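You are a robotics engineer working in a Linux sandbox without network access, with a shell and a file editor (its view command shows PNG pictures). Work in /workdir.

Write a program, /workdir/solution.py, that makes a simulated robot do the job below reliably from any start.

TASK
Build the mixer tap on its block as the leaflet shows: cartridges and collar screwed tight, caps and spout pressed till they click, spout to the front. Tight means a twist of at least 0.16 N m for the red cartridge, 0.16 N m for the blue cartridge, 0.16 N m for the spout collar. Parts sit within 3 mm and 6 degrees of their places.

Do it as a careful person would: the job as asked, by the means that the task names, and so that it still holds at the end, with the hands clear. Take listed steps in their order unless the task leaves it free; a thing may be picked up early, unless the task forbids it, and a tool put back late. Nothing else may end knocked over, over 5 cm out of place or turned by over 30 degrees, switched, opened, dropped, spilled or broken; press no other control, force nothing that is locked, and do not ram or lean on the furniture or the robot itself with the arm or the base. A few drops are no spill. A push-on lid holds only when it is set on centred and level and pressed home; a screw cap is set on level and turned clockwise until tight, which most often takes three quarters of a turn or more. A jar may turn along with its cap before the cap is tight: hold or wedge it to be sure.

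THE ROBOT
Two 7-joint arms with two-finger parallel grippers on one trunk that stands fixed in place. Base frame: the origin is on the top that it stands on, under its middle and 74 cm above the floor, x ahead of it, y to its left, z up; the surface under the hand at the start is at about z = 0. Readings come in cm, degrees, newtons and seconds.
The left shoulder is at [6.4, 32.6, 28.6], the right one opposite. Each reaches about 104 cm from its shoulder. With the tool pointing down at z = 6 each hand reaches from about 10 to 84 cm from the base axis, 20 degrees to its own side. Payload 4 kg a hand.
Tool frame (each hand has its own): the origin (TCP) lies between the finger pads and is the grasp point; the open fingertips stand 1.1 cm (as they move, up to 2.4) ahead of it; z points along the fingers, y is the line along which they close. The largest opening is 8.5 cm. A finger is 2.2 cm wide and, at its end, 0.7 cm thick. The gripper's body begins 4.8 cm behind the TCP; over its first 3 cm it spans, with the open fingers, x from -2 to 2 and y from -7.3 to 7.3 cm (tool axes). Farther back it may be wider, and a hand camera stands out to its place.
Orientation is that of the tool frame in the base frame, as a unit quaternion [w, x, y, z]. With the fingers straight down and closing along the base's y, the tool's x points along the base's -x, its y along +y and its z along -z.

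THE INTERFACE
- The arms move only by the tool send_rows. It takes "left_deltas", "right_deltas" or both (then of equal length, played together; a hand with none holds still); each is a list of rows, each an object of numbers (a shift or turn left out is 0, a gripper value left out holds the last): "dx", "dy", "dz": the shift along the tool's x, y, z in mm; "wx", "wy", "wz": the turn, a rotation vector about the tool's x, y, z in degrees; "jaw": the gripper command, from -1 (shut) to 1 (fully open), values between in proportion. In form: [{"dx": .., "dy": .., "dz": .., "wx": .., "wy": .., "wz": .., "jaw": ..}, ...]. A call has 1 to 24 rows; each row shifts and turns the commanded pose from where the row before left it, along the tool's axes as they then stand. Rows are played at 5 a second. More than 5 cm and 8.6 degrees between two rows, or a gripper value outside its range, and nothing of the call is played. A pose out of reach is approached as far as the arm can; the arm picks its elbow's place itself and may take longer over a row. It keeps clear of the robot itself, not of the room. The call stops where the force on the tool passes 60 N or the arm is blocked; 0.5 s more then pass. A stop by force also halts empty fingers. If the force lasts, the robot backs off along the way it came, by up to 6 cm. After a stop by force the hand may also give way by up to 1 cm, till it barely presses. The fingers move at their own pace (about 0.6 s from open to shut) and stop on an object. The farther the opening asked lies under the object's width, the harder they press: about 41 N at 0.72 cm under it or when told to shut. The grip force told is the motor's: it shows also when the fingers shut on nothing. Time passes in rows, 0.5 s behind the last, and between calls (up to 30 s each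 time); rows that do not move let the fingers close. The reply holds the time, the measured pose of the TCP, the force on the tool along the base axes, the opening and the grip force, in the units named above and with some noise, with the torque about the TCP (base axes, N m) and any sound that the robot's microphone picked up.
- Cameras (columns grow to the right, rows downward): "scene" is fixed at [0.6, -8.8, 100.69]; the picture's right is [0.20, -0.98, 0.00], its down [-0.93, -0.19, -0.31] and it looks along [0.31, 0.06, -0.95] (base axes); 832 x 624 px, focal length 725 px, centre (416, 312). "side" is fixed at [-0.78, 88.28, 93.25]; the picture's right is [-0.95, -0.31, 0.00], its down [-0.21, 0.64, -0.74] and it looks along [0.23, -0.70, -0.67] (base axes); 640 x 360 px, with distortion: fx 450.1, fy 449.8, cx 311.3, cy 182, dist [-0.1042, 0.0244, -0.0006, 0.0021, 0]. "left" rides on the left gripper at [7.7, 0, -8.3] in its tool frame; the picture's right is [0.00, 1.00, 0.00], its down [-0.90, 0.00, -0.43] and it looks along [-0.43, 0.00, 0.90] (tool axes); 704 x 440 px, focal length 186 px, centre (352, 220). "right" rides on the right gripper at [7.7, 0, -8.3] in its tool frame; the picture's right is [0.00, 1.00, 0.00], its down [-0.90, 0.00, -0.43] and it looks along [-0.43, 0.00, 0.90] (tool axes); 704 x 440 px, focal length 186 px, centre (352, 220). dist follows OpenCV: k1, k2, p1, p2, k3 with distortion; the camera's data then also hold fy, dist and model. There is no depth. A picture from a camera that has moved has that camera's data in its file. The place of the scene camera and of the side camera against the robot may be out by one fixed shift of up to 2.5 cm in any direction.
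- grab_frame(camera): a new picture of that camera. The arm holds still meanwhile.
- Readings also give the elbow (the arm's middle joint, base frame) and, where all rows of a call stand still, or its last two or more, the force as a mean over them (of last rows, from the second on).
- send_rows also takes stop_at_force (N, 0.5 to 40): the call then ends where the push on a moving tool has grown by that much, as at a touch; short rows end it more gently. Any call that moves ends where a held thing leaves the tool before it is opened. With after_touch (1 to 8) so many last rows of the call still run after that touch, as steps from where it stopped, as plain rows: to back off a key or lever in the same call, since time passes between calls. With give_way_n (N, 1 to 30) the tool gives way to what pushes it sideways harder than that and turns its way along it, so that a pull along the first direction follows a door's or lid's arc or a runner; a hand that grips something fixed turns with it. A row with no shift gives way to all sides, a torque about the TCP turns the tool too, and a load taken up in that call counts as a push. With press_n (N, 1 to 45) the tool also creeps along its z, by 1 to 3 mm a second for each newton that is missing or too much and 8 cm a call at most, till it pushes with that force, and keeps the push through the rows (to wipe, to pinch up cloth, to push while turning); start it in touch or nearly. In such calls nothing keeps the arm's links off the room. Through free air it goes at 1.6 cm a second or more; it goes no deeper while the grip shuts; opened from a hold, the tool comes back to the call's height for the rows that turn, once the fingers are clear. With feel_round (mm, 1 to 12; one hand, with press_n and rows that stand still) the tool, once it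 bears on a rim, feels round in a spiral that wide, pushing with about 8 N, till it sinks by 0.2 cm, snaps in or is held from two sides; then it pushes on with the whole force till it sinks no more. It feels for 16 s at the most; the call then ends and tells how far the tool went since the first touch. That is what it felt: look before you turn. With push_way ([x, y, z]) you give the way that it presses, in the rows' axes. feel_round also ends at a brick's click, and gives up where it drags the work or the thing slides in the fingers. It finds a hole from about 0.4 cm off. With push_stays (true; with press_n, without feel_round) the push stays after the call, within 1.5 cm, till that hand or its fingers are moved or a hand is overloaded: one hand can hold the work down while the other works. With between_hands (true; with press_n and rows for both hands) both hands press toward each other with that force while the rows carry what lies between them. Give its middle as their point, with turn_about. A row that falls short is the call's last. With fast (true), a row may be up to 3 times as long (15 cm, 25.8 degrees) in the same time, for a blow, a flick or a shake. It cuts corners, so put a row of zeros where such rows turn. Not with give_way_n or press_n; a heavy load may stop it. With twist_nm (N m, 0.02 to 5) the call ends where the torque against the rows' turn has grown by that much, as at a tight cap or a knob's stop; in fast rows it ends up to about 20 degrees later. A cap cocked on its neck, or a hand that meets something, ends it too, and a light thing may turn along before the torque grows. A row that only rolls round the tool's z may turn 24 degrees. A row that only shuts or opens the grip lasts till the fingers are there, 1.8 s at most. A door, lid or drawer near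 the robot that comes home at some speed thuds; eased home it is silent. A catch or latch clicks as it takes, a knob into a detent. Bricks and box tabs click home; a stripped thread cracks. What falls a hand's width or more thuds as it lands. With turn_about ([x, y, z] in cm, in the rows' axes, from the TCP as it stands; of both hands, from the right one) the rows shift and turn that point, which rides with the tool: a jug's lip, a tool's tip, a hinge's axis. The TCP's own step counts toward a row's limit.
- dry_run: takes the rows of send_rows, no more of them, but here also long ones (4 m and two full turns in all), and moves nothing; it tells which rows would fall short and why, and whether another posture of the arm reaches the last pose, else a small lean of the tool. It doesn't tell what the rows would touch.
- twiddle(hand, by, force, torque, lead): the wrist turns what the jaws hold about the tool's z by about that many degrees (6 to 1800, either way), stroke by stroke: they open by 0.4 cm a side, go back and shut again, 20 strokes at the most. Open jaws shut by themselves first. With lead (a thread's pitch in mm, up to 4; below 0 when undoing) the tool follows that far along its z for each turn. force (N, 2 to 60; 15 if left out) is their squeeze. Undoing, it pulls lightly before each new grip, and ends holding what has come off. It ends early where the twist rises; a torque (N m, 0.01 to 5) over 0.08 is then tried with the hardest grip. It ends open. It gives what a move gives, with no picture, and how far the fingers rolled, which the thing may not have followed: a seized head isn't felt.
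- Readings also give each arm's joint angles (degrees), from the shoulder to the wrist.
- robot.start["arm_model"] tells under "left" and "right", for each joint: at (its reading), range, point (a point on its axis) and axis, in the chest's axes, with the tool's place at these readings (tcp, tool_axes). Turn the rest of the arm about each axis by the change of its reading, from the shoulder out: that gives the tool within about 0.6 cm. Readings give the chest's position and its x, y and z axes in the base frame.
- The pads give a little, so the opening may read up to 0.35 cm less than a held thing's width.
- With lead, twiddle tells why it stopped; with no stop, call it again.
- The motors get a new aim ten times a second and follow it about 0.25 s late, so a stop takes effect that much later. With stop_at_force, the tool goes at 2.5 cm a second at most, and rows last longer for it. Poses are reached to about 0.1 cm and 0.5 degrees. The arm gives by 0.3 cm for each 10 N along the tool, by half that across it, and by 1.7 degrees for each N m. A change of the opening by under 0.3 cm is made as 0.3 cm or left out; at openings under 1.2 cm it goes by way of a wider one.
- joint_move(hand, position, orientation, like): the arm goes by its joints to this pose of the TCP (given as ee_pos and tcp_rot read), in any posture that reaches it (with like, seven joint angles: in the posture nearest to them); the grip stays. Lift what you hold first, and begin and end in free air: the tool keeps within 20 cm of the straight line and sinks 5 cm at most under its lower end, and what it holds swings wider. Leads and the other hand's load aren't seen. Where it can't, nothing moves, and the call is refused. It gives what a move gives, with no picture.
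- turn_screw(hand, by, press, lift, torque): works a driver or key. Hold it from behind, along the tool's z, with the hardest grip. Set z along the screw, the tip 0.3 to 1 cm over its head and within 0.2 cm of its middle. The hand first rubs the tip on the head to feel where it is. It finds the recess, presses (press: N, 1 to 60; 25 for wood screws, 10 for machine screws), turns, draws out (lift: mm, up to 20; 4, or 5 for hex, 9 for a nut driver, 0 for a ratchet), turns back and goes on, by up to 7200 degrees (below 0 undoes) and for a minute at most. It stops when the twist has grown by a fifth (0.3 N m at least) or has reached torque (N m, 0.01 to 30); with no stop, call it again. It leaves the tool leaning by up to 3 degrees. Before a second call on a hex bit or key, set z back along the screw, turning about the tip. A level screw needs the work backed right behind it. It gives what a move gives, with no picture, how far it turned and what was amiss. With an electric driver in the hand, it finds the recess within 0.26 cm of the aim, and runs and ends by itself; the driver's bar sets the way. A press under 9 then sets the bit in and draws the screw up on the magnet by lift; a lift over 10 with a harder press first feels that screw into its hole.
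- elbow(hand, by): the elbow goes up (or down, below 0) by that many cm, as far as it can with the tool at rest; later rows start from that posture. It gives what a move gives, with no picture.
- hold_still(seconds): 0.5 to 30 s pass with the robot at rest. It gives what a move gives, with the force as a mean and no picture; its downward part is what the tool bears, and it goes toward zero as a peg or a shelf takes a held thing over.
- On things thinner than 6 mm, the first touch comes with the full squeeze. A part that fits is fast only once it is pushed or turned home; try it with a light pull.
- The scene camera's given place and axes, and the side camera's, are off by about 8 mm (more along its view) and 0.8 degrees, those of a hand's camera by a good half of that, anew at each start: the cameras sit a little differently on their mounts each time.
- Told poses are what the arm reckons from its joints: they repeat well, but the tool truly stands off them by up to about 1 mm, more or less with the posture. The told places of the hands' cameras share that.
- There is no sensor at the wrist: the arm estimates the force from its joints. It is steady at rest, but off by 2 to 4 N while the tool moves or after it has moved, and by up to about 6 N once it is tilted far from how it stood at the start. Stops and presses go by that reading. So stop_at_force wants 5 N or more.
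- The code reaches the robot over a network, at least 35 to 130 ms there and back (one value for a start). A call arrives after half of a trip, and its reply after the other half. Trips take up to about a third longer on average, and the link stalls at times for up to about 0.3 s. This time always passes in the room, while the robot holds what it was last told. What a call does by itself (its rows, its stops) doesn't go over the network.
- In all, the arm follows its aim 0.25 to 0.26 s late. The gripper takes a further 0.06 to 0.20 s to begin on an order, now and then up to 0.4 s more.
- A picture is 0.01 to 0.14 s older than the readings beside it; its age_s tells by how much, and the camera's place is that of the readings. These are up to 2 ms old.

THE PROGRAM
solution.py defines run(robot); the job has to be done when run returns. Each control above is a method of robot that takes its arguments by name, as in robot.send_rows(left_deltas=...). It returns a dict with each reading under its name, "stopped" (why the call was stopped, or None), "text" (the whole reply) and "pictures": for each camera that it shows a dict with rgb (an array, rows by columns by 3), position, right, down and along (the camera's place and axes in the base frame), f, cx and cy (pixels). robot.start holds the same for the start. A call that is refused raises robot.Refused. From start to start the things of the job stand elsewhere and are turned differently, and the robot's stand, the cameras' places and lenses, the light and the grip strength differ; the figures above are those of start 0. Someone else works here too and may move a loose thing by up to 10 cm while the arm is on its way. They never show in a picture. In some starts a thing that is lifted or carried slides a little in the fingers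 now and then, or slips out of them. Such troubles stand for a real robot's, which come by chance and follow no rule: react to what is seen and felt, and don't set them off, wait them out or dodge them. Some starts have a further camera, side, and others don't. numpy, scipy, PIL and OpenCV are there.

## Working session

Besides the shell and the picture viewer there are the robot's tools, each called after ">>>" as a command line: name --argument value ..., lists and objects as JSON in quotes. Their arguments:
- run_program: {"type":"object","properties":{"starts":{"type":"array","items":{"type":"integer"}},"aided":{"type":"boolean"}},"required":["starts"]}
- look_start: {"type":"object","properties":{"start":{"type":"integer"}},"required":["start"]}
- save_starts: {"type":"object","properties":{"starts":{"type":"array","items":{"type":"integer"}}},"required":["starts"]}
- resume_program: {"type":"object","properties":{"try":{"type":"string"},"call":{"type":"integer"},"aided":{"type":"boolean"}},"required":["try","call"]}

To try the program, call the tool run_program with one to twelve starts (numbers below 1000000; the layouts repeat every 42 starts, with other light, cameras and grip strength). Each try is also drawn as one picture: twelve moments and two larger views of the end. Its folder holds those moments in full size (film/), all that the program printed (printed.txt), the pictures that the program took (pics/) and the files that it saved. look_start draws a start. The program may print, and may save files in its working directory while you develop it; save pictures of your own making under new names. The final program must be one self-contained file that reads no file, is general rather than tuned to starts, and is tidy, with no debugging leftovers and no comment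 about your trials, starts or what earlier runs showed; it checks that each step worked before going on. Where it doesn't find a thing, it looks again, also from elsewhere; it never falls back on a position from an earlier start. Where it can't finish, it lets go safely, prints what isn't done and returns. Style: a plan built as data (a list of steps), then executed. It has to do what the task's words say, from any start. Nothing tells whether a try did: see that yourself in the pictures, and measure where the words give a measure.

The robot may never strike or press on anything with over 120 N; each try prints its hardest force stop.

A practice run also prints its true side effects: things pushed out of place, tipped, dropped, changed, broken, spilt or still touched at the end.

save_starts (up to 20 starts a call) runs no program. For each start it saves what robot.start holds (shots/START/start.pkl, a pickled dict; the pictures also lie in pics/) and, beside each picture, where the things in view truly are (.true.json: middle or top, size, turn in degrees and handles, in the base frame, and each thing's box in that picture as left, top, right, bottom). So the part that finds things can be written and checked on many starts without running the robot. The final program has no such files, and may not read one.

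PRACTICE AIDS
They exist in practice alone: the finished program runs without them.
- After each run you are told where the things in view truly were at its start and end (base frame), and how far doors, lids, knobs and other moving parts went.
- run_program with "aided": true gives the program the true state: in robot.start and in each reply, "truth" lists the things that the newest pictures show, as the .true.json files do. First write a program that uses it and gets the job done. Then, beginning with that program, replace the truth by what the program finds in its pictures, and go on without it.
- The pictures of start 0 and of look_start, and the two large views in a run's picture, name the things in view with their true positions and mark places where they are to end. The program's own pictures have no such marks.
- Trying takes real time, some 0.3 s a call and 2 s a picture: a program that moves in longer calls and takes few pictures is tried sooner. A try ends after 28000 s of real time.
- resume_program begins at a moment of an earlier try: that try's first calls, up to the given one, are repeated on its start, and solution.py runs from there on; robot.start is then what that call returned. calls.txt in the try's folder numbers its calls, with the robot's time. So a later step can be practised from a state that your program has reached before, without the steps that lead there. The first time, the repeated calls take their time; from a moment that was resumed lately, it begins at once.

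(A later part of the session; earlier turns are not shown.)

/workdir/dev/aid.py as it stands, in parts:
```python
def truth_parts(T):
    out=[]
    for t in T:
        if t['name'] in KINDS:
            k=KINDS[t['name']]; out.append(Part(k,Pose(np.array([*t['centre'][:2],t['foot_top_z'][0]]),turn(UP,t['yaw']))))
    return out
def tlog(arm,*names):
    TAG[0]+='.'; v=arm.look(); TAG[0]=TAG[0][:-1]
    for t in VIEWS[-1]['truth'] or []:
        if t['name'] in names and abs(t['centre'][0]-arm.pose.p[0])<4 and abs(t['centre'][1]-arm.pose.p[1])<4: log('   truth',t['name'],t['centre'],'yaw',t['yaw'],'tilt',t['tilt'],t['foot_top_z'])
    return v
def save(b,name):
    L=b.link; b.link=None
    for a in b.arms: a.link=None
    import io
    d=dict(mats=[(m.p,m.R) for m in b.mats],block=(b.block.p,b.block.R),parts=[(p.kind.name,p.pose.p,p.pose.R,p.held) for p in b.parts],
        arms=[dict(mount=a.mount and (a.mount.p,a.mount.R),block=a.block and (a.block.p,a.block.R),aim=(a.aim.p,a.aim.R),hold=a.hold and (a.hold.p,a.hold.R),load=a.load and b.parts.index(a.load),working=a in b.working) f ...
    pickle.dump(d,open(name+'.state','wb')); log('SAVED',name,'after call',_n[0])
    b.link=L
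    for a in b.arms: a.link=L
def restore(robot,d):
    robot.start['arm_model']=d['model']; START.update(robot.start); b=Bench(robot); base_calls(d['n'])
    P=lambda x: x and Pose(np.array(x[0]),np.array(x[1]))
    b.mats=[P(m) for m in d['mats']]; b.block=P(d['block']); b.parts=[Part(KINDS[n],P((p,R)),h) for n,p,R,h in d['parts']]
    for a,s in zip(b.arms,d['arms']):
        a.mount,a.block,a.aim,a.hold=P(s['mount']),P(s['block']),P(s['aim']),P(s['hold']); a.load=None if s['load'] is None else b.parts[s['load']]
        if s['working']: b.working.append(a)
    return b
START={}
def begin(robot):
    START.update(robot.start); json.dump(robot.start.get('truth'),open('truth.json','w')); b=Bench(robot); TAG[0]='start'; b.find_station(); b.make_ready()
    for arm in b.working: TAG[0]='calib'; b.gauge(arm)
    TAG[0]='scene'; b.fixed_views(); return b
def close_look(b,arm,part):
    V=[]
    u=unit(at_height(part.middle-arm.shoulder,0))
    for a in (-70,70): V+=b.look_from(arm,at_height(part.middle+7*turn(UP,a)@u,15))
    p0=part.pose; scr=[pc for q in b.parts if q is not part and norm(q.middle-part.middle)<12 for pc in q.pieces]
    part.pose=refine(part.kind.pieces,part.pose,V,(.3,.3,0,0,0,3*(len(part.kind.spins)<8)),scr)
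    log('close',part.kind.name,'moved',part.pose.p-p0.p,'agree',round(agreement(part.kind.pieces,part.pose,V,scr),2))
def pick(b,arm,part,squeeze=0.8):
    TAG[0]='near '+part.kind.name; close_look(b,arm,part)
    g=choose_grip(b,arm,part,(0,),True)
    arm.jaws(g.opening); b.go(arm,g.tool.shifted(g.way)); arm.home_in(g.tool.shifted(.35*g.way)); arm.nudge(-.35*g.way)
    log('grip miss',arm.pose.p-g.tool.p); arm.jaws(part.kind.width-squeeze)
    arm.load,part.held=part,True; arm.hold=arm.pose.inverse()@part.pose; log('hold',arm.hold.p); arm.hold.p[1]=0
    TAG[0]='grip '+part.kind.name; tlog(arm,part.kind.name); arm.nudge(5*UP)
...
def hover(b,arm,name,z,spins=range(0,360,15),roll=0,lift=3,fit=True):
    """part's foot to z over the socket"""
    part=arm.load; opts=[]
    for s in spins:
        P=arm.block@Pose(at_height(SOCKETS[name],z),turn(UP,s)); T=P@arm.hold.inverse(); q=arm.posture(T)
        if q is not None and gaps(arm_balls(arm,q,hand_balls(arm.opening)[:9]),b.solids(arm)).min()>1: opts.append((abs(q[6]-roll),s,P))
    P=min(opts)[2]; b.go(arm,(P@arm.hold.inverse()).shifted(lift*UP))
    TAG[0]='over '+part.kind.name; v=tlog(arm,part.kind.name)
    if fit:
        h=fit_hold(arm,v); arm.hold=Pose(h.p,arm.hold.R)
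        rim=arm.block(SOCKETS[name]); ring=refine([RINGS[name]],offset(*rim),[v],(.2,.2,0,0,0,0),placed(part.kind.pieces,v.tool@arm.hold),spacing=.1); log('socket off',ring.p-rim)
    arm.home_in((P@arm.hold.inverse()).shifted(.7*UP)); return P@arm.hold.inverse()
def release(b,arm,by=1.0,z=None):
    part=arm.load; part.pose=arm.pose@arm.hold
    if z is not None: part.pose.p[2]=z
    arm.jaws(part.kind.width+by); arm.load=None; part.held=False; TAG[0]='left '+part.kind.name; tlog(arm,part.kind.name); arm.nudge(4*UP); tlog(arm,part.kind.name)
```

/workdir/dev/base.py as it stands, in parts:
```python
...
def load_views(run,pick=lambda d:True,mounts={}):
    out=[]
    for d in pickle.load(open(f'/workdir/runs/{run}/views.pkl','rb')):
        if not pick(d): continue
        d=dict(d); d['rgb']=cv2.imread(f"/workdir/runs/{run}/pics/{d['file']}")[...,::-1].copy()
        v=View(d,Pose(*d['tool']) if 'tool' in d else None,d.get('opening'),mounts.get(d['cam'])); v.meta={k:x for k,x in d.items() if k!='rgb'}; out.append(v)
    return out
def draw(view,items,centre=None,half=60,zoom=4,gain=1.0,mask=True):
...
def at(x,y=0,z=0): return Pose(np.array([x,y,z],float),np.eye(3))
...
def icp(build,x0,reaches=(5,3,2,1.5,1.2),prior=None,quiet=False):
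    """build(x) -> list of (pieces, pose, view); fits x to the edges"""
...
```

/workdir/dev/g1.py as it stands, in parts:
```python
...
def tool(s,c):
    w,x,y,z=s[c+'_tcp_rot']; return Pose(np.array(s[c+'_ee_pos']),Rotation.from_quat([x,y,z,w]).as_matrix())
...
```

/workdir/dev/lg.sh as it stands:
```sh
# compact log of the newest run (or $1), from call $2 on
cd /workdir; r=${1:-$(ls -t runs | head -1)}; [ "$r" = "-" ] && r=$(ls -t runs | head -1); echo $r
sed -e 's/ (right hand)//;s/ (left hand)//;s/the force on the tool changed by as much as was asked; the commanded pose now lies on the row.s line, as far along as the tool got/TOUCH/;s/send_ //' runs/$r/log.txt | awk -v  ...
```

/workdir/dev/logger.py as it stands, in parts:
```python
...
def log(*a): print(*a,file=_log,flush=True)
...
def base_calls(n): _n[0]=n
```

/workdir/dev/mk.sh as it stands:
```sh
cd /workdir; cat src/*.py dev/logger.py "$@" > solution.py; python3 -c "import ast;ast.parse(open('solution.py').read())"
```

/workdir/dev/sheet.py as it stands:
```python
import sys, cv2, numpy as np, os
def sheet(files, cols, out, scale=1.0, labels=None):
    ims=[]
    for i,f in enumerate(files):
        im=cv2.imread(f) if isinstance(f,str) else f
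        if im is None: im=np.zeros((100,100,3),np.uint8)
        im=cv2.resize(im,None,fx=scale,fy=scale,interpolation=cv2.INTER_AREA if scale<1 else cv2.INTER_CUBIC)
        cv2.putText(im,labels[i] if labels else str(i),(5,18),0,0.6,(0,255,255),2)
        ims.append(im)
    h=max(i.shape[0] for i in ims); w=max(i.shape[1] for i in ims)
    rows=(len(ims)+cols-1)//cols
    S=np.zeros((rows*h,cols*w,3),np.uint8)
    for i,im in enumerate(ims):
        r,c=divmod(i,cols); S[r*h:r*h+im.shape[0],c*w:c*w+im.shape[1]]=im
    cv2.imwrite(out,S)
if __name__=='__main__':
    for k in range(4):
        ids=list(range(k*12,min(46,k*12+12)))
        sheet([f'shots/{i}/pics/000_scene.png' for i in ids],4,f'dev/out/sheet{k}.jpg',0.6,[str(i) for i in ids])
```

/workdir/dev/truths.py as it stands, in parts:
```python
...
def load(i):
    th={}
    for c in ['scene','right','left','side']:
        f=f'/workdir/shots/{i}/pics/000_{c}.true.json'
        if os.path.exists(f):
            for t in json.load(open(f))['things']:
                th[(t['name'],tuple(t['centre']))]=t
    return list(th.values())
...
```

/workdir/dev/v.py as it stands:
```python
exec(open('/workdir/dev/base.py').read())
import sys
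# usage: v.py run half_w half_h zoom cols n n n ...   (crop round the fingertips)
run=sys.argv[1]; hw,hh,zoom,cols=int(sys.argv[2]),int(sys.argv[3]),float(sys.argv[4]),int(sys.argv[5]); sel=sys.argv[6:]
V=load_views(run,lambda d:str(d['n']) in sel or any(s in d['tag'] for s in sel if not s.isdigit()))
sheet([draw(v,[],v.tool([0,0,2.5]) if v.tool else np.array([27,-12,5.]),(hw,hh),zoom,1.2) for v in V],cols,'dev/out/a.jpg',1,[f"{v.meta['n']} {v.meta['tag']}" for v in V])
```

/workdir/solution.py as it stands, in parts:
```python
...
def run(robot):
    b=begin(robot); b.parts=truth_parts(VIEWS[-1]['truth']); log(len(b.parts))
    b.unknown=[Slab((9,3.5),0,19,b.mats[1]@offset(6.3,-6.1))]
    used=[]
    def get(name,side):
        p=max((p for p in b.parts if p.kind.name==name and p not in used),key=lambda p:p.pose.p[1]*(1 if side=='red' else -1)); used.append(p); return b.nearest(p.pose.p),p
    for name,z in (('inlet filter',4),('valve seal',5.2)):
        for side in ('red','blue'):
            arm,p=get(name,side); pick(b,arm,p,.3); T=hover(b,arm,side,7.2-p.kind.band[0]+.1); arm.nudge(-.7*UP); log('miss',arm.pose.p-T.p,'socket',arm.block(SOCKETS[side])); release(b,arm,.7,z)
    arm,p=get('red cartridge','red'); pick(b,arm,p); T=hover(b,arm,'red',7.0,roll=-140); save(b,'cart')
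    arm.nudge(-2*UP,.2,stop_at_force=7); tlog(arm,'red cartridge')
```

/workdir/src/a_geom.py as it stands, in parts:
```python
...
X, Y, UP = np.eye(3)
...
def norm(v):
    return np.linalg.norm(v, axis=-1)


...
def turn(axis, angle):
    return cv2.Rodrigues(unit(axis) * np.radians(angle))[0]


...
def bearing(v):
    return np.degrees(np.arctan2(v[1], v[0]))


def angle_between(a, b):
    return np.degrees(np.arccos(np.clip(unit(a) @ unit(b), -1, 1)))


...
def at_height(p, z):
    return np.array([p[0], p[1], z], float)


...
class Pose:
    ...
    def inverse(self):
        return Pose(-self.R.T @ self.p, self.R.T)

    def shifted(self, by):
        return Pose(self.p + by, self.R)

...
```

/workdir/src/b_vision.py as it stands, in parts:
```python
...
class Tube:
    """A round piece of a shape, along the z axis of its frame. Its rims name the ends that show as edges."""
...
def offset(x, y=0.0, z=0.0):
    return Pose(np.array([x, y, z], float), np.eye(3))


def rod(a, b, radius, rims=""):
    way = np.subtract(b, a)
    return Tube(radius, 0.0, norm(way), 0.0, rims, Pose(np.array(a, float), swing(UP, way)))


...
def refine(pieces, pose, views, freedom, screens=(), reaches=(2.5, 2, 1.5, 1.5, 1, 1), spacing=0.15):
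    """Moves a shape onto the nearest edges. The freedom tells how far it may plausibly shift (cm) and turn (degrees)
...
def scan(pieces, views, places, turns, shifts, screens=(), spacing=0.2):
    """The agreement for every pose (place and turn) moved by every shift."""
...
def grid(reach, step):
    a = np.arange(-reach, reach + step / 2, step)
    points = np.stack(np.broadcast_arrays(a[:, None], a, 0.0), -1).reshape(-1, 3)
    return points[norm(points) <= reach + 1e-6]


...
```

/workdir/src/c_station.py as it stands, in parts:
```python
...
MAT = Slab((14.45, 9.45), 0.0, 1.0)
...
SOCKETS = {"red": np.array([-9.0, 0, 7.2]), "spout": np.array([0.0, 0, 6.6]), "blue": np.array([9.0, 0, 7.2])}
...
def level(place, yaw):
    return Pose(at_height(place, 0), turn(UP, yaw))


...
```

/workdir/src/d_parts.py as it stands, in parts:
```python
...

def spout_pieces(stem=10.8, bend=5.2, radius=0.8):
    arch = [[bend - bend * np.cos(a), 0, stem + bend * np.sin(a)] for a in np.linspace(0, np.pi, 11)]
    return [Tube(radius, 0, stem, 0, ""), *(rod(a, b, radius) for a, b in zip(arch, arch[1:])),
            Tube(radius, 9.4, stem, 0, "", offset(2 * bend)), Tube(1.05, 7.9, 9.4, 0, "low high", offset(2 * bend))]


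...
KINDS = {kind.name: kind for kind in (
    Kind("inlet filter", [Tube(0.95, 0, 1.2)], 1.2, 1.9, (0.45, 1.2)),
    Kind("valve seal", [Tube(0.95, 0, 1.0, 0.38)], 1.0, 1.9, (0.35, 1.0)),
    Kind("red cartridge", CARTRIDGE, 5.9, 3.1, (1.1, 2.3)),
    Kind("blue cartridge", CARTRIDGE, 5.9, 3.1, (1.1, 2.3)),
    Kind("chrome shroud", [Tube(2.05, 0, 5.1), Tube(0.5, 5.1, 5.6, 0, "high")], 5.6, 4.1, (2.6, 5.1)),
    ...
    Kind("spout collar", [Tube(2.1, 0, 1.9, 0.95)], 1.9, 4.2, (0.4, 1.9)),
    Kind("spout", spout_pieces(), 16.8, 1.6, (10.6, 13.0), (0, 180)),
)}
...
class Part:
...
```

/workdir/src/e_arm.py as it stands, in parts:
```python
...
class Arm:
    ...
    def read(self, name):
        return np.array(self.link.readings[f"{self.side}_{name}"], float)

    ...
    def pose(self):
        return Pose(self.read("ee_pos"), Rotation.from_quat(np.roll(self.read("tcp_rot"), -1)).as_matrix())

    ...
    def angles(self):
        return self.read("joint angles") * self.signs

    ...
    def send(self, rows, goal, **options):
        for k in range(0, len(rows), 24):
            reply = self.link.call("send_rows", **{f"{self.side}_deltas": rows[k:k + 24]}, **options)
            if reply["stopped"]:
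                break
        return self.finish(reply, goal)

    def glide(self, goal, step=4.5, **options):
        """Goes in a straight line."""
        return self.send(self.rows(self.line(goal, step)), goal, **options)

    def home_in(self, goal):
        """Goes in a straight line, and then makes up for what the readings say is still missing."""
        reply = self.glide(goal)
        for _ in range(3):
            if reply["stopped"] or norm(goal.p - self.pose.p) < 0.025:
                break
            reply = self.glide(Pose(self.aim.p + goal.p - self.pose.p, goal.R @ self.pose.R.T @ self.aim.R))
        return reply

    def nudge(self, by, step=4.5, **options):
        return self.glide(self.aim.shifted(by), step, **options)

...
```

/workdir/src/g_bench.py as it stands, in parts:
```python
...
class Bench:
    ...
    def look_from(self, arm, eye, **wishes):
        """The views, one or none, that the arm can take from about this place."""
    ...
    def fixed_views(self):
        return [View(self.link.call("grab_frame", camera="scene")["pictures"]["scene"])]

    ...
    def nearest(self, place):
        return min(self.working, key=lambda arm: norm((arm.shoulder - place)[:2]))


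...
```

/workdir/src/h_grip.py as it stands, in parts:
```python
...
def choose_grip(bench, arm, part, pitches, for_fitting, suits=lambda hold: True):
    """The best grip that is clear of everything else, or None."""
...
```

```bash
cd /workdir; sh dev/lg.sh - 42 | cut -c1-200
```

```text
013_start2
42 l  t 98.4 [30.71, 19.14, 6.06] F [-1.4, -1.0, 0.9] Tz 0.21 o 8.51 0 
43 pic near inlet filter 055_left.png
close inlet filter moved [-0.03 -0.07  0.  ] agree 0.56
44 l  t 100.1 [30.67, 19.11, 6.05] F [-1.2, -0.5, 0.7] Tz 0.14 o 3.15 0 
45 l  t 101.2 [30.69, 19.07, 11.05] F [-1.6, -1.7, -0.5] Tz -0.05 o 3.15 0 
46 l joint  t 105.2 [31.27, 12.94, 11.08] F [-1.1, 0.9, -0.8] Tz 0.01 o 3.15 0 q [ 36  20  -3 125   1  34  50] 
47 l  t 106.1 [31.26, 12.95, 7.32] F [-1.4, -1.6, 0.4] Tz 0.07 o 3.15 0 
48 l  t 106.9 [31.29, 12.93, 5.06] F [-1.2, 0.6, 0.8] Tz 0.06 o 3.15 0 
49 l  t 107.7 [31.3, 12.95, 5.18] F [-0.9, 0.1, -0.2] Tz 0.13 o 3.15 0 
50 l  t 108.5 [31.23, 12.91, 5.08] F [-2.3, -0.8, 0.1] Tz 0.14 o 3.15 0 
51 l  t 109.4 [31.28, 12.9, 5.11] F [-1.8, -0.4, 0.8] Tz 0.18 o 3.15 0 
52 l  t 110.2 [31.23, 12.95, 3.95] F [-1.8, 0.8, 0.9] Tz 0.04 o 3.15 0 
grip miss [-0.04  0.02  0.06]
53 l  t 111.4 [31.23, 12.96, 3.93] F [-1.5, 0.8, 1.0] Tz 0.04 o 1.89 18 
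hold [ 0.04 -0.04  2.93]
54 pic grip inlet filter. 068_left.png
   truth inlet filter [31.2, 13.0, 1.6] yaw -101.0 tilt 0 [1.0, 2.2]
55 l  t 112.6 [31.21, 12.91, 8.95] F [0.4, 0.1, -1.8] Tz 0.2 o 1.89 18 
56 r  t 113.7 [27.28, -16.6, 21.23] F [-0.6, 0.4, -2.4] Tz 0.03 o 8.51 0 
57 r joint  t 121.5 [24.36, -59.25, 24.04] F [-1.0, 0.2, -1.2] Tz -0.11 o 8.51 0 q [-53   6   3 113   0  60   1] 
58 l  t 122.5 [31.23, 12.92, 13.92] F [-0.5, 0.9, -1.5] Tz -0.13 o 1.89 18 
59 l joint  t 125.5 [21.44, -17.28, 13.91] F [-0.1, 0.1, -0.8] Tz 0.07 o 1.89 19 q [72 38 -1 84  1 58  6] 
60 l  t 126.4 [21.5, -17.22, 12.74] F [-1.5, 2.1, 1.1] Tz 0.18 o 1.89 18 
61 pic over inlet filter. 076_left.png
   truth inlet filter [21.5, -17.2, 10.4] yaw -90.0 tilt 0 [9.8, 11.1]
in hand [-0.05 -0.    2.93] was [0.04 0.   2.93] tilt 0.1 agree 0.29
socket off [-0.   -0.02  0.  ]
62 l  t 127.3 [21.53, -17.3, 10.41] F [-1.1, -1.0, 1.8] Tz 0.27 o 1.89 18 
63 l  t 128.2 [21.52, -17.42, 10.56] F [-1.0, -1.5, 0.0] Tz 0.22 o 1.89 19 
64 l  t 129.0 [21.4, -17.28, 10.42] F [0.4, -0.4, 0.8] Tz 0.03 o 1.89 18 
65 l  t 129.8 [21.53, -17.32, 10.57] F [-1.6, -0.4, -0.1] Tz -0.02 o 1.89 18 
66 l  t 130.7 [21.54, -17.3, 9.82] F [-1.3, -0.2, 1.0] Tz 0.28 o 1.89 18 
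miss [0.04 0.03 0.04] socket [ 21.5  -17.28   7.2 ]
67 l  t 131.7 [21.54, -17.3, 9.84] F [-1.4, -0.1, 0.8] Tz 0.29 o 2.6 0 
68 pic left inlet filter. 084_left.png
   truth inlet filter [21.5, -17.3, 4.6] yaw -92.0 tilt 0 [4.0, 5.2]
69 l  t 132.7 [21.59, -17.35, 13.9] F [-0.3, -2.1, -0.9] Tz 0.1 o 2.55 0 
70 pic left inlet filter. 086_left.png
   truth inlet filter [21.5, -17.3, 4.6] yaw -92.0 tilt 0 [4.0, 5.2]
71 l joint  t 139.7 [24.31, 59.17, 23.98] F [0.6, -0.1, -0.7] Tz 0.03 o 2.6 0 q [-52   6   3 113   0  61   1] 
72 r joint  t 147.1 [42.89, -57.19, 21.56] F [-1.0, 1.2, -0.8] Tz 0.02 o 8.51 0 q [-46  30  -2  86 -16  75 130] 
73 r  t 148.3 [42.9, -57.27, 11.58] F [-0.7, -0.5, -2.8] Tz -0.01 o 8.51 0 
74 pic near inlet filter 092_right.png
75 r  t 150.2 [42.85, -57.26, 23.62] F [-1.2, -0.2, -0.5] Tz -0.07 o 8.51 0 
76 r joint  t 159.4 [42.63, -35.96, 23.59] F [-1.7, -1.0, -0.8] Tz -0.03 o 8.51 0 q [  0  10   2 110   3  56 -39] 
77 r  t 160.9 [42.56, -35.96, 6.06] F [-2.5, 0.1, -0.8] Tz -0.04 o 8.51 0 
78 pic near inlet filter 097_right.png
close inlet filter moved [0.02 0.03 0.  ] agree 0.56
```

```bash
cd /workdir; cat >> dev/base.py <<'E'
def survey(run,pick=lambda d:d['tag'].startswith(('low','high'))):
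    I=pickle.load(open(f'/workdir/runs/{run}/info.pkl','rb'))
    V=load_views(run,pick,{c:Pose(*I[c][:2]) for c in ('left','right') if c in I})
    return V,[Pose(*m) for m in I['mats']],Pose(*I['right'][2:])
RUNS=['011_start0','011_start5']+[f'012_start{i}' for i in (1,6,8,11,14,19,28)]
E
cat > dev/t6.py <<'E'
exec(open('/workdir/dev/base.py').read())
def spout(H,R,r,zo,ro,lo,hr,hz):
    a=np.radians(np.linspace(0,180,13)); pts=[[R-R*np.cos(t),0,H+R*np.sin(t)] for t in a]
    return [Tube(hr,1,hz,0,'low high'),Tube(r,hz,H,0,'')]+[rod(p,q,r) for p,q in zip(pts,pts[1:])]+[Tube(r,zo+lo,H,0,'',at(2*R)),Tube(ro,zo,zo+lo,0,'low high',at(2*R))]
ims=[]
for run in RUNS:
    V,mats,block=survey(run,lambda d:d['tag'] in('low1','high1'))
    m=refine([MAT],mats[1],V,(1,1,0,0,0,2),reaches=(8,5,3,2,1.5),spacing=.3)
    x0=[11.8,5.2,.8,8.9,1.05,1.5,1.4,4.2]
    P=m@Pose(np.array([11.3,-6.1,0]),turn(UP,180))
    turns=np.array([P.R@turn(UP,a) for a in range(-30,31,5)]); sh=grid(3,.25); sc=scan(spout(*x0),V,np.tile(P.p,(len(turns),1)),turns,sh,spacing=.4); k,c=np.unravel_index(sc.argmax(),sc.shape); P=Pose(P.p+sh[c],turns[k])
    def build(x): return [(spout(*x[3:]),Pose(np.array([x[0],x[1],0]),turn(UP,x[2])),v) for v in V]
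    x=icp(build,[*P.p[:2],bearing(P.R[:,0]),*x0],(4,3,2,1.5),np.array([3,3,5,2,2,.2,2,.1,.3,.3,1]),quiet=True); L=m.inverse()@level(x[:2],x[2]); print(run,round(sc.max(),2),L.p[:2],round(bearing(L.R[:,0]),1),x[3:],'mat moved',m.p-mats[1].p)
    if run in RUNS[:1]: ims+=[draw(v,[(p,P)],P([3,0,8]),(75,75),3,1.4) for p,P,v in build(x)[1:]]
sheet(ims,4,'dev/out/a.jpg')
E
time python3 dev/t6.py
```

```text
011_start0 0.26 [11.47 -6.03] -179.8 [11.96  5.2   0.8   9.04  1.07  1.61  1.37  3.9 ] mat moved [-0.51 -0.21  0.  ]
011_start5 0.31 [11.54 -6.04] -179.9 [11.8   5.16  0.82  9.08  1.08  1.58  1.34  4.01] mat moved [ 0.05 -1.09  0.  ]
012_start1 0.27 [11.55 -6.02] -179.7 [12.11  5.16  0.82  8.97  1.04  1.57  1.35  4.03] mat moved [ 0.45 -0.65  0.  ]
012_start6 0.25 [11.53 -5.95] 179.7 [11.73  5.16  0.85  9.14  1.03  1.39  1.33  3.97] mat moved [-0.   -1.24  0.  ]
012_start8 0.29 [11.54 -6.02] -179.6 [11.98  5.2   0.78  8.97  1.1   1.55  1.34  3.88] mat moved [-0.12  0.13  0.  ]
012_start11 0.23 [11.5  -6.73] -174.1 [11.83  5.13  0.73  8.98  1.07  1.52  1.35  4.23] mat moved [-0.81 -0.6   0.  ]
012_start14 0.22 [11.56 -5.93] 179.8 [11.97  5.19  0.77  9.1   1.08  1.59  1.33  3.95] mat moved [0.61 0.96 0.  ]
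012_start19 0.27 [11.51 -6.05] -179.6 [11.98  5.15  0.8   9.03  1.09  1.55  1.34  3.95] mat moved [-0.8  -0.94  0.  ]
012_start28 0.25 [11.48 -6.05] 180.0 [11.94  5.17  0.8   8.99  1.1   1.5   1.37  3.96] mat moved [-0.04 -0.07  0.  ]
real	0m34.629s
user	0m34.296s
sys	0m0.280s
```

View /workdir/dev/out/a.jpg

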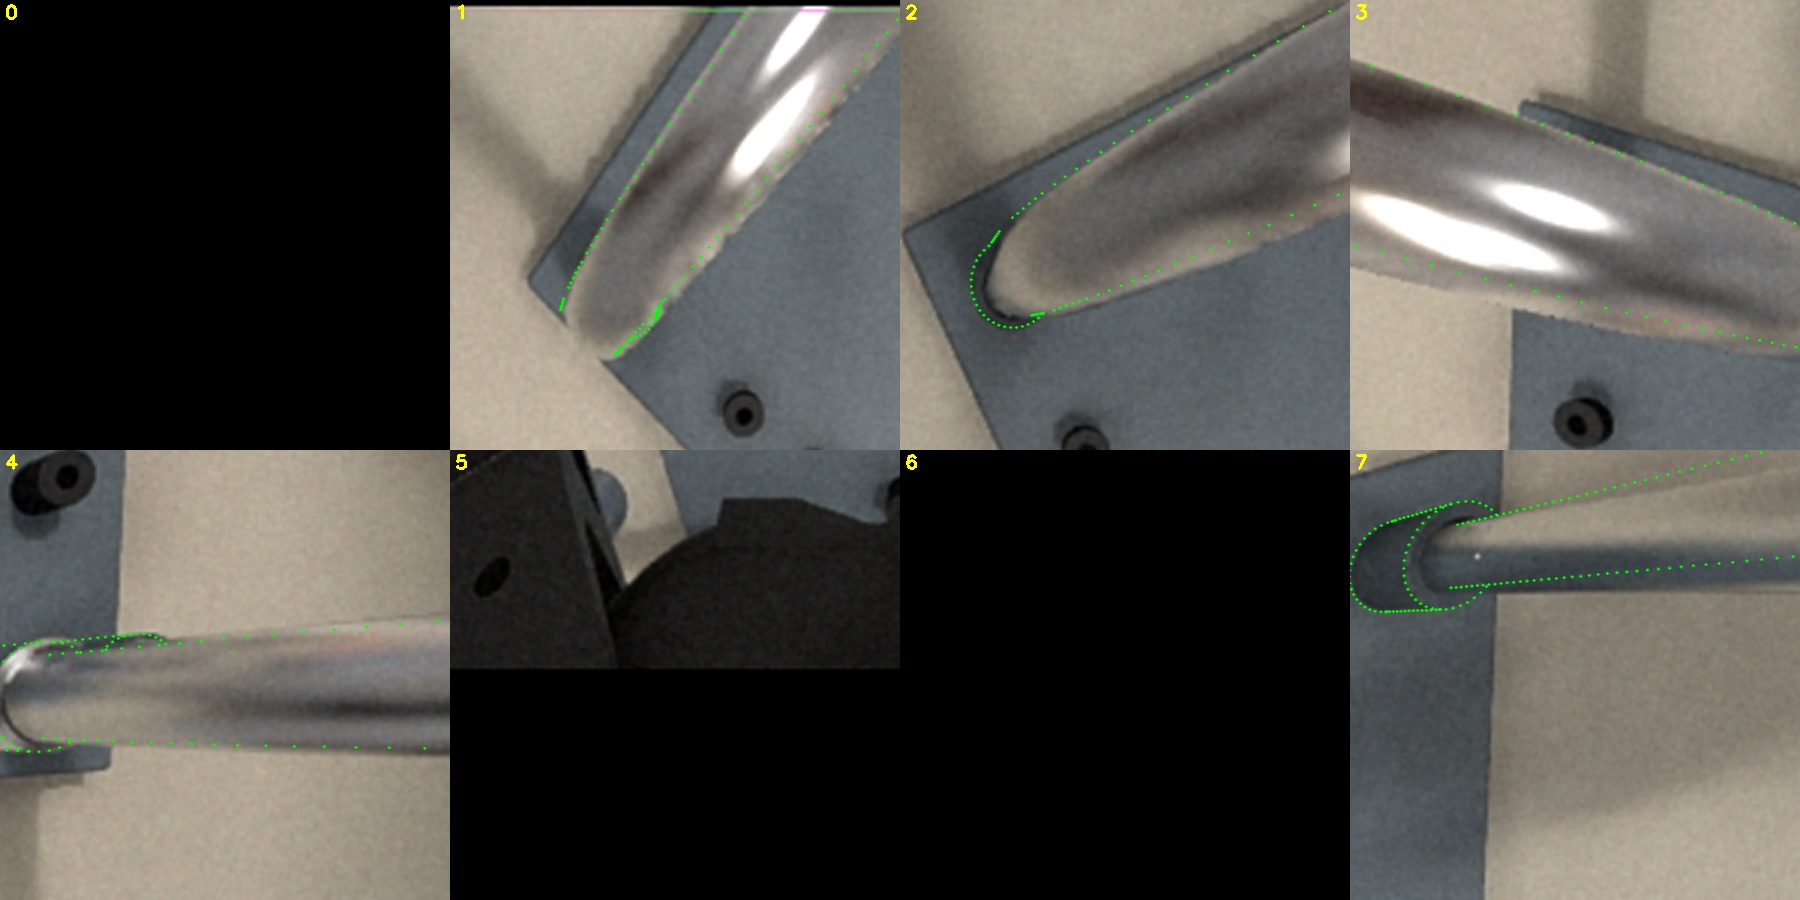

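```bash
cd /workdir; python3 - <<'E'
s=open('src/d_parts.py').read()
s=s.replace('stem=10.8, bend=5.2, radius=0.8','stem=11.0, bend=5.17, radius=0.92').replace('Tube(radius, 9.4, stem, 0, "", offset(2 * bend)), Tube(1.05, 7.9, 9.4,','Tube(radius, 9.55, stem, 0, "", offset(2 * bend)), Tube(1.08, 8.0, 9.55,').replace('16.8, 1.6, (10.6, 13.0)','17.1, 1.85, (10.7, 13.0)')
open('src/d_parts.py','w').write(s)
s=open('src/e_arm.py').read()
a=s.index('    def home_in'); b=s.index('    def nudge')
s=s[:a]+'''    def home_in(self, goal, within=0.04):
        """Goes in a straight line, and then makes up for what the readings say is still missing sideways."""
        reply = self.glide(goal)
        for _ in range(4):
            miss = at_height(goal.p - self.pose.p, 0)
            if reply["stopped"] or norm(miss) < within:
                break
            reply = self.nudge(0.55 * miss)
        return reply

'''+s[b:]
open('src/e_arm.py','w').write(s)
s=open('dev/aid.py').read()
s=s.replace("""    TAG[0]='scene'; b.fixed_views(); return b""","""    for k,m in enumerate(b.mats):
        TAG[0]='mat'; V=sum((b.look_from(b.nearest(m.p),m([x,4,28])) for x in (-6,6)),[]); b.mats[k]=refine([MAT],m,V,(1,1,0,0,0,2),reaches=(8,5,3,2,1.5),spacing=.3)
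    TAG[0]='scene'; b.fixed_views(); b.parts=truth_parts(START['truth'])+[Part(KINDS['spout'],b.mats[1]@Pose(np.array([11.5,-6,1.]),turn(UP,180)))]
    b.unknown=[Tube(1.35,1,4,frame=b.mats[1]@offset(11.5,-6))]; return b""")
s=s.replace("arm.home_in(g.tool.shifted(.35*g.way)); arm.nudge(-.35*g.way)","arm.glide(g.tool,1.2)")
s=s.replace("arm.home_in((P@arm.hold.inverse()).shifted(.7*UP))","arm.glide((P@arm.hold.inverse()).shifted(.7*UP))")
s=s.replace("b.unknown","b.unknown").replace("d=dict(mats=","d=dict(unk=[(u.frame.p,u.frame.R) for u in b.unknown],mats=").replace("    b.mats=[P(m)","    b.unknown=[Tube(1.35,1,4,frame=P(u)) for u in d['unk']]; b.mats=[P(m)")
s+='''
def get(b,name,side):
    p=max((p for p in b.parts if p.kind.name==name and norm((p.pose.p-b.block.p)[:2])>11),key=lambda p:p.pose.p[1]*(1 if side=='red' else -1)); return b.nearest(p.pose.p),p
def resume(robot,path): return restore(robot,STATE)
'''
open('dev/aid.py','w').write(s)
E
cat > dev/st.py <<'E'
import pickle,sys,numpy as np
d=pickle.load(open(f'/workdir/runs/{sys.argv[1]}/{sys.argv[2]}.state','rb'))
def c(x):
    if isinstance(x,np.ndarray): return x.tolist()
    if isinstance(x,dict): return {k:c(v) for k,v in x.items()}
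    if isinstance(x,(list,tuple)): return [c(v) for v in x]
    if isinstance(x,np.generic): return x.item()
    return x
open('/workdir/dev/state.py','w').write('STATE='+repr(c(d))+'\n'); print('resume at call',d['n'])
E
cat > dev/x.py <<'E'
def run(robot):
    b=begin(robot); save(b,'ready')
    for name,z in (('inlet filter',4),('valve seal',5.2)):
        for side in ('red','blue'):
            arm,p=get(b,name,side); pick(b,arm,p,.3); T=hover(b,arm,side,7.2-p.kind.band[0]+.1); arm.home_in(T); log('miss',arm.pose.p-T.p,'socket',arm.block(SOCKETS[side])); release(b,arm,.7,z)
    arm,p=get(b,'red cartridge','red'); pick(b,arm,p); T=hover(b,arm,'red',7.0,roll=-140); save(b,'cart')
    arm.nudge(-2*UP,.2,stop_at_force=7); tlog(arm,'red cartridge')
E
sh dev/mk.sh dev/aid.py dev/x.py
```

```text
(no output)
```

>>> run_program --starts '[2]' --aided true

```text
start 2: the program crashed; ended at 187 s after 101 calls; force stops 0; side effects: none; picture: runs/014_start2/film.png
truly, at the start (base frame, cm): mixer body middle [30.2, -19.6, 3.6], turned -15.0 degrees; inlet filter middle [31.3, 13.0, 1.6], turned -100.0 degrees; valve seal middle [19.1, 24.3, 0.5], turned -35.0 degrees; chrome shroud middle [33.3, 18.1, 3.8], turned -96.0 degrees; cross handle middle [38.2, 8.3, 1.9], turned -92.0 degrees; inlet filter middle [43.5, -45.9, 1.6], turned 153.0 degrees; valve seal middle [22.9, -42.8, 1.5], turned 176.0 degrees; chrome shroud middle [44.8, -38.8, 3.8], turned -16.0 degrees; cross handle middle [36.0, -45.1, 1.9], turned -21.0 degrees; spout seal middle [22.3, 6.7, 1.5], turned -138.0 degrees; spout bush middle [25.1, 13.3, 1.8], turned 41.0 degrees; red cartridge middle [30.2, 7.7, 4.0], turned 88.0 degrees; red index cap middle [23.0, 18.9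, 1.7], turned 88.0 degrees; blue cartridge middle [27.5, -38.3, 4.0], turned 82.0 degrees; blue index cap middle [18.5, -48.1, 1.7], turned 82.0 degrees; spout collar middle [45.0, 17.2, 2.0], turned 88.0 degrees
truly, at the end (base frame, cm): mixer body middle [30.2, -19.6, 3.6], turned -15.0 degrees; inlet filter middle [21.5, -17.3, 4.6], turned -102.0 degrees; valve seal middle [19.1, 24.3, 0.5], turned -35.0 degrees; chrome shroud middle [38.2, 14.8, 3.8], turned -96.0 degrees; cross handle middle [38.2, 8.3, 1.9], turned -92.0 degrees; inlet filter middle [38.9, -21.9, 4.6], turned 170.0 degrees; valve seal middle [22.9, -42.8, 1.5], turned 176.0 degrees; chrome shroud middle [44.8, -38.8, 3.8], turned -16.0 degrees; cross handle middle [36.0, -45.1, 1.9], turned -21.0 degrees; spout seal middle [22.3, 6.7, 1.5], turned -138.0 degrees; spout bush middle [25.1, 13.3, 1.8], turned 41.0 degrees; red cartridge middle [30.2, 7.7, 4.0], turned 88.0 degrees; red index cap middle [23.0, 18.9, 1.7], turned 88.0 degrees; blue cartridge middle [27.5, -38.3, 4.0], turned 82.0 degrees; blue index cap middle [18.5, -48.1, 1.7], turned 82.0 degrees; spout collar middle [45.0, 17.2, 2.0], turned 88.0 degrees
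Traceback (most recent call last):
  File "solution.py", line 1135, in run
    arm,p=get(b,name,side); pick(b,arm,p,.3); T=hover(b,arm,side,7.2-p.kind.band[0]+.1); arm.home_in(T); log('miss',arm.pose.p-T.p,'socket',arm.block(SOCKETS[side])); release(b,arm,.7,z)
                            ~~~~^^^^^^^^^^^^
  File "solution.py", line 1102, in pick
    arm.jaws(g.opening); b.go(arm,g.tool.shifted(g.way)); arm.glide(g.tool,1.2)
             ^^^^^^^^^
AttributeError: 'NoneType' object has no attribute 'opening'
```

```bash
cd /workdir; sh dev/lg.sh - 50 '^[0-9]* [lr] \|pic' | cut -c1-200; sh dev/lg.sh | tail -6; head -5 runs/$(ls -t runs | head -1)/calls.txt
```

```text
014_start2
grip miss [-0.04  0.02 -0.02]
hold [ 0.01 -0.01  2.87]
   truth inlet filter [31.2, 13.0, 1.6] yaw -101.0 tilt 0 [1.0, 2.2]
   truth inlet filter [21.5, -17.3, 10.5] yaw -90.0 tilt 0 [9.9, 11.1]
in hand [-0.05  0.    2.87] was [0.01 0.   2.87] tilt 0.1 agree 0.31
socket off [-0.01  0.    0.  ]
miss [-0.01  0.01 -0.04] socket [ 21.5  -17.29   7.2 ]
   truth inlet filter [21.5, -17.3, 4.6] yaw -102.0 tilt 0 [4.0, 5.2]
   truth inlet filter [21.5, -17.3, 4.6] yaw -102.0 tilt 0 [4.0, 5.2]
close inlet filter moved [0.02 0.01 0.  ] agree 0.56
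grip miss [ 0.02 -0.02 -0.07]
hold [0.02 0.02 2.91]
   truth inlet filter [43.5, -45.9, 1.6] yaw 153.0 tilt 0 [1.0, 2.2]
   truth inlet filter [38.9, -21.9, 10.5] yaw 165.0 tilt 0 [9.9, 11.1]
in hand [0.1  0.   2.91] was [0.02 0.   2.91] tilt 0.3 agree 0.29
socket off [-0.03 -0.03  0.  ]
miss [-0.01  0.03 -0.06] socket [ 38.91 -21.88   7.2 ]
   truth inlet filter [38.9, -21.9, 4.6] yaw 170.0 tilt 0 [4.0, 5.2]
   truth inlet filter [38.9, -21.9, 4.6] yaw 170.0 tilt 0 [4.0, 5.2]
close valve seal moved [0.02 0.05 0.  ] agree 0.58
97 pic near valve seal 118_left.png
98 l  t 183.8 [16.21, 10.68, 8.64] F [-0.9, 0.0, -2.6] Tz 0.14 o 2.6 0 
99 l joint  t 186.3 [28.25, 22.47, 8.54] F [-2.6, -1.5, -1.2] Tz -0.03 o 2.6 0 q [  30   20    2  136    4   28 -151] 
100 l  t 187.2 [28.21, 22.44, 6.09] F [0.7, -0.6, -0.6] Tz 0.06 o 2.6 0 
101 pic near valve seal 122_left.png
close valve seal moved [0.02 0.05 0.  ] agree 0.58
1 0.1 s grab_frame
2 0.3 s grab_frame
3 0.4 s grab_frame
4 6.9 s joint_move
5 10.6 s joint_move
```

```bash
cd /workdir; python3 - <<'E'
s=open('dev/aid.py').read()
s=s.replace("""def get(b,name,side):
""","""def sync(b):
    for t in truth_parts(VIEWS[-1]['truth'] or [] if VIEWS else []):
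        c=[p for p in b.parts if p.kind is t.kind and not p.held]
        if not c: continue
        p=min(c,key=lambda p:norm(p.pose.p-t.pose.p))
        if .5<norm(p.pose.p-t.pose.p)<12: log('sync',p.kind.name,p.pose.p,t.pose.p); p.pose=t.pose
def get(b,name,side):
    TAG[0]='scene'; b.fixed_views(); sync(b)
""")
s=s.replace("def pick(b,arm,part,squeeze=0.8):","def pick(b,arm,part,squeeze=0.8,pitches=(0,)):").replace("g=choose_grip(b,arm,part,(0,),True)","g=choose_grip(b,arm,part,pitches,True); log('grip tilt',angle_between(g.tool.axis,-UP).round())")
s=s.replace("    p0=part.pose; scr","    sync(b); p0=part.pose; scr")
open('dev/aid.py','w').write(s)
E
sed -i 's/pick(b,arm,p,.3)/pick(b,arm,p,.3,range(-30,31,10))/; s/b=begin(robot); save(b,.ready.)/b=restore(robot,STATE)/' dev/x.py
python3 dev/st.py 014_start2 ready; sh dev/mk.sh dev/aid.py dev/state.py dev/x.py; grep -n "pic over" runs/014_start2/log.txt;  python3 dev/v.py 014_start2 45 40 6 4 over grip
```

```text
resume at call 43
67:62 pic over inlet filter. 077_left.png
103:88 pic over inlet filter. 108_right.png
```

View /workdir/dev/out/a.jpg

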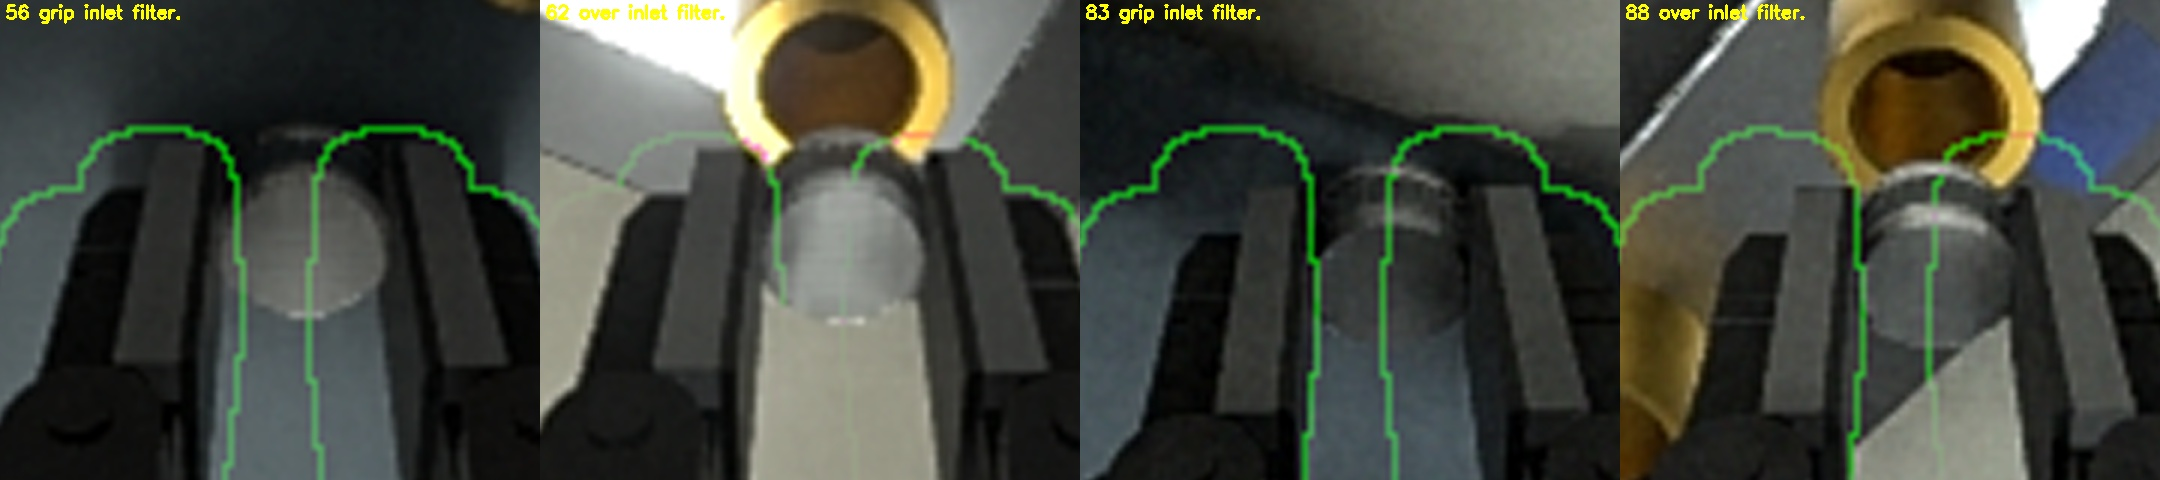

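>>> resume_program --try "014_start2" --call 43 --aided true

```text
start 2: the program ran to its end; ended at 294 s after 127 calls; force stops 0; side effects: mixer valve0 is still touched; picture: runs/015_start2/film.png
truly, at the start (base frame, cm): mixer body middle [30.2, -19.6, 3.6], turned -15.0 degrees; inlet filter middle [31.3, 13.0, 1.6], turned -100.0 degrees; valve seal middle [19.1, 24.3, 0.5], turned -35.0 degrees; chrome shroud middle [33.3, 18.1, 3.8], turned -96.0 degrees; cross handle middle [38.2, 8.3, 1.9], turned -92.0 degrees; inlet filter middle [43.5, -45.9, 1.6], turned 153.0 degrees; valve seal middle [22.9, -42.8, 1.5], turned 176.0 degrees; chrome shroud middle [44.8, -38.8, 3.8], turned -16.0 degrees; cross handle middle [36.0, -45.1, 1.9], turned -21.0 degrees; spout seal middle [22.3, 6.7, 1.5], turned -138.0 degrees; spout bush middle [25.1, 13.3, 1.8], turned 41.0 degrees; red cartridge middle [30.2, 7.7, 4.0], turned 88.0 degrees; red index cap middle [23.0, 18.9, 1.7], turned 88.0 degrees; blue cartridge middle [27.5, -38.3, 4.0], turned 82.0 degrees; blue index cap middle [18.5, -48.1, 1.7], turned 82.0 degrees; spout collar middle [45.0, 17.2, 2.0], turned 88.0 degrees
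truly, at the end (base frame, cm): mixer body middle [30.2, -19.6, 3.6], turned -15.0 degrees; chrome shroud middle [38.2, 14.8, 3.8], turned -96.0 degrees; cross handle middle [38.2, 8.3, 1.9], turned -92.0 degrees; inlet filter middle [38.9, -21.9, 4.6], turned 133.0 degrees; valve seal middle [38.9, -22.0, 5.7], turned -168.0 degrees; chrome shroud middle [44.8, -38.8, 3.8], turned -16.0 degrees; cross handle middle [36.0, -45.1, 1.9], turned -21.0 degrees; spout seal middle [22.3, 6.7, 1.5], turned -138.0 degrees; spout bush middle [25.1, 13.3, 1.8], turned 41.0 degrees; red cartridge middle [21.5, -17.3, 9.7], turned -148.0 degrees; red index cap middle [23.0, 18.9, 1.7], turned 88.0 degrees; blue cartridge middle [27.5, -38.3, 4.0], turned 82.0 degrees; blue index cap middle [18.5, -48.1, 1.7], turned 82.0 degrees; spout collar middle [45.0, 17.2, 2.0], turned 88.0 degrees; swan-neck spout middle [35.5, -51.0, 9.6], turned -98.0 degrees; spout board middle [30.2, -44.2, 2.0], turned -98.0 degrees
```

```bash
cd /workdir; sh dev/lg.sh - 95 '^[0-9]* [lr] \|pic' | cut -c1-200; sh dev/lg.sh | tail -4; tail -2 runs/$(ls -t runs | head -1)/calls.txt
```

```text
015_start2
   truth inlet filter [38.8, -21.9, 4.6] yaw 133.0 tilt 0 [4.0, 5.2]
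close valve seal moved [0.01 0.05 0.  ] agree 0.62
grip tilt 20.0
grip miss [ 0.01 -0.   -0.05]
hold [0.9 0.  2.8]
   truth valve seal [19.1, 24.3, 0.5] yaw -35.0 tilt 1 [0.0, 1.0]
   truth valve seal [21.5, -17.2, 10.4] yaw -75.0 tilt 1 [9.9, 11.0]
in hand [0.89 0.   2.8 ] was [0.9 0.  2.8] tilt 0.1 agree 0.47
socket off [-0.02 -0.01  0.  ]
miss [-0.02  0.01 -0.04] socket [ 21.5  -17.29   7.2 ]
   truth valve seal [21.4, -17.3, 5.7] yaw -73.0 tilt 0 [5.2, 6.2]
   truth valve seal [21.4, -17.3, 5.7] yaw -73.0 tilt 0 [5.2, 6.2]
close valve seal moved [0. 0. 0.] agree 0.0
grip tilt 20.0
grip miss [ 0.   -0.   -0.03]
hold [0.86 0.01 2.74]
   truth valve seal [22.9, -42.8, 1.5] yaw 176.0 tilt 0 [1.0, 2.0]
   truth valve seal [38.9, -21.8, 10.5] yaw -165.0 tilt 0 [10.0, 11.0]
in hand [0.87 0.   2.74] was [0.86 0.   2.74] tilt 0.1 agree 0.39
socket off [-0.02 -0.02  0.  ]
miss [-0.01  0.    0.03] socket [ 38.91 -21.88   7.2 ]
   truth valve seal [38.9, -22.0, 5.7] yaw -168.0 tilt 0 [5.2, 6.2]
   truth valve seal [38.9, -22.0, 5.7] yaw -168.0 tilt 0 [5.2, 6.2]
close red cartridge moved [0.04 0.03 0.  ] agree 0.4
grip tilt 0.0
grip miss [ 0.02  0.01 -0.06]
hold [0.01 0.04 3.41]
   truth red cartridge [30.3, 7.7, 4.0] yaw 89.0 tilt 0 [1.0, 6.9]
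   truth red cartridge [21.5, -17.2, 13.0] yaw -149.0 tilt 0 [10.0, 15.9]
in hand [-0.03  0.01  3.41] was [0.01 0.   3.41] tilt 0.9 agree 0.29
socket off [-0.   -0.01  0.  ]
SAVED cart after call 168
   truth red cartridge [21.5, -17.3, 9.7] yaw -148.0 tilt 0 [6.8, 12.7]
SAVED cart after call 168
169 l {'stop_at_force': 7} t 294.1 [21.53, -17.25, 10.19] F [-1.6, 0.2, 0.6] Tz 0.04 o 3.04 23 stopped in row 8: TOUCH
170 pic over red cartridge. 198_left.png
   truth red cartridge [21.5, -17.3, 9.7] yaw -148.0 tilt 0 [6.8, 12.7]
169 294.1 s send_rows
170 294.2 s grab_frame
```

```bash
cd /workdir; python3 dev/st.py 015_start2 cart; cat > dev/x.py <<'E'
def run(robot):
    b=restore(robot,STATE); arm=b.arms[0]; base_calls(170); arm.aim=arm.pose; TAG[0]='screw'
    log(arm.angles)
    for k in range(11):
        r=arm.send([{'wz':8}]*3,None,press_n=6,twist_nm=.25); log('   q7',arm.angles[6], r['left_torque'])
        if r['stopped']: break
    tlog(arm,'red cartridge')
    print(r['text'])
E
sh dev/mk.sh dev/aid.py dev/state.py dev/x.py
```

```text
resume at call 168
```

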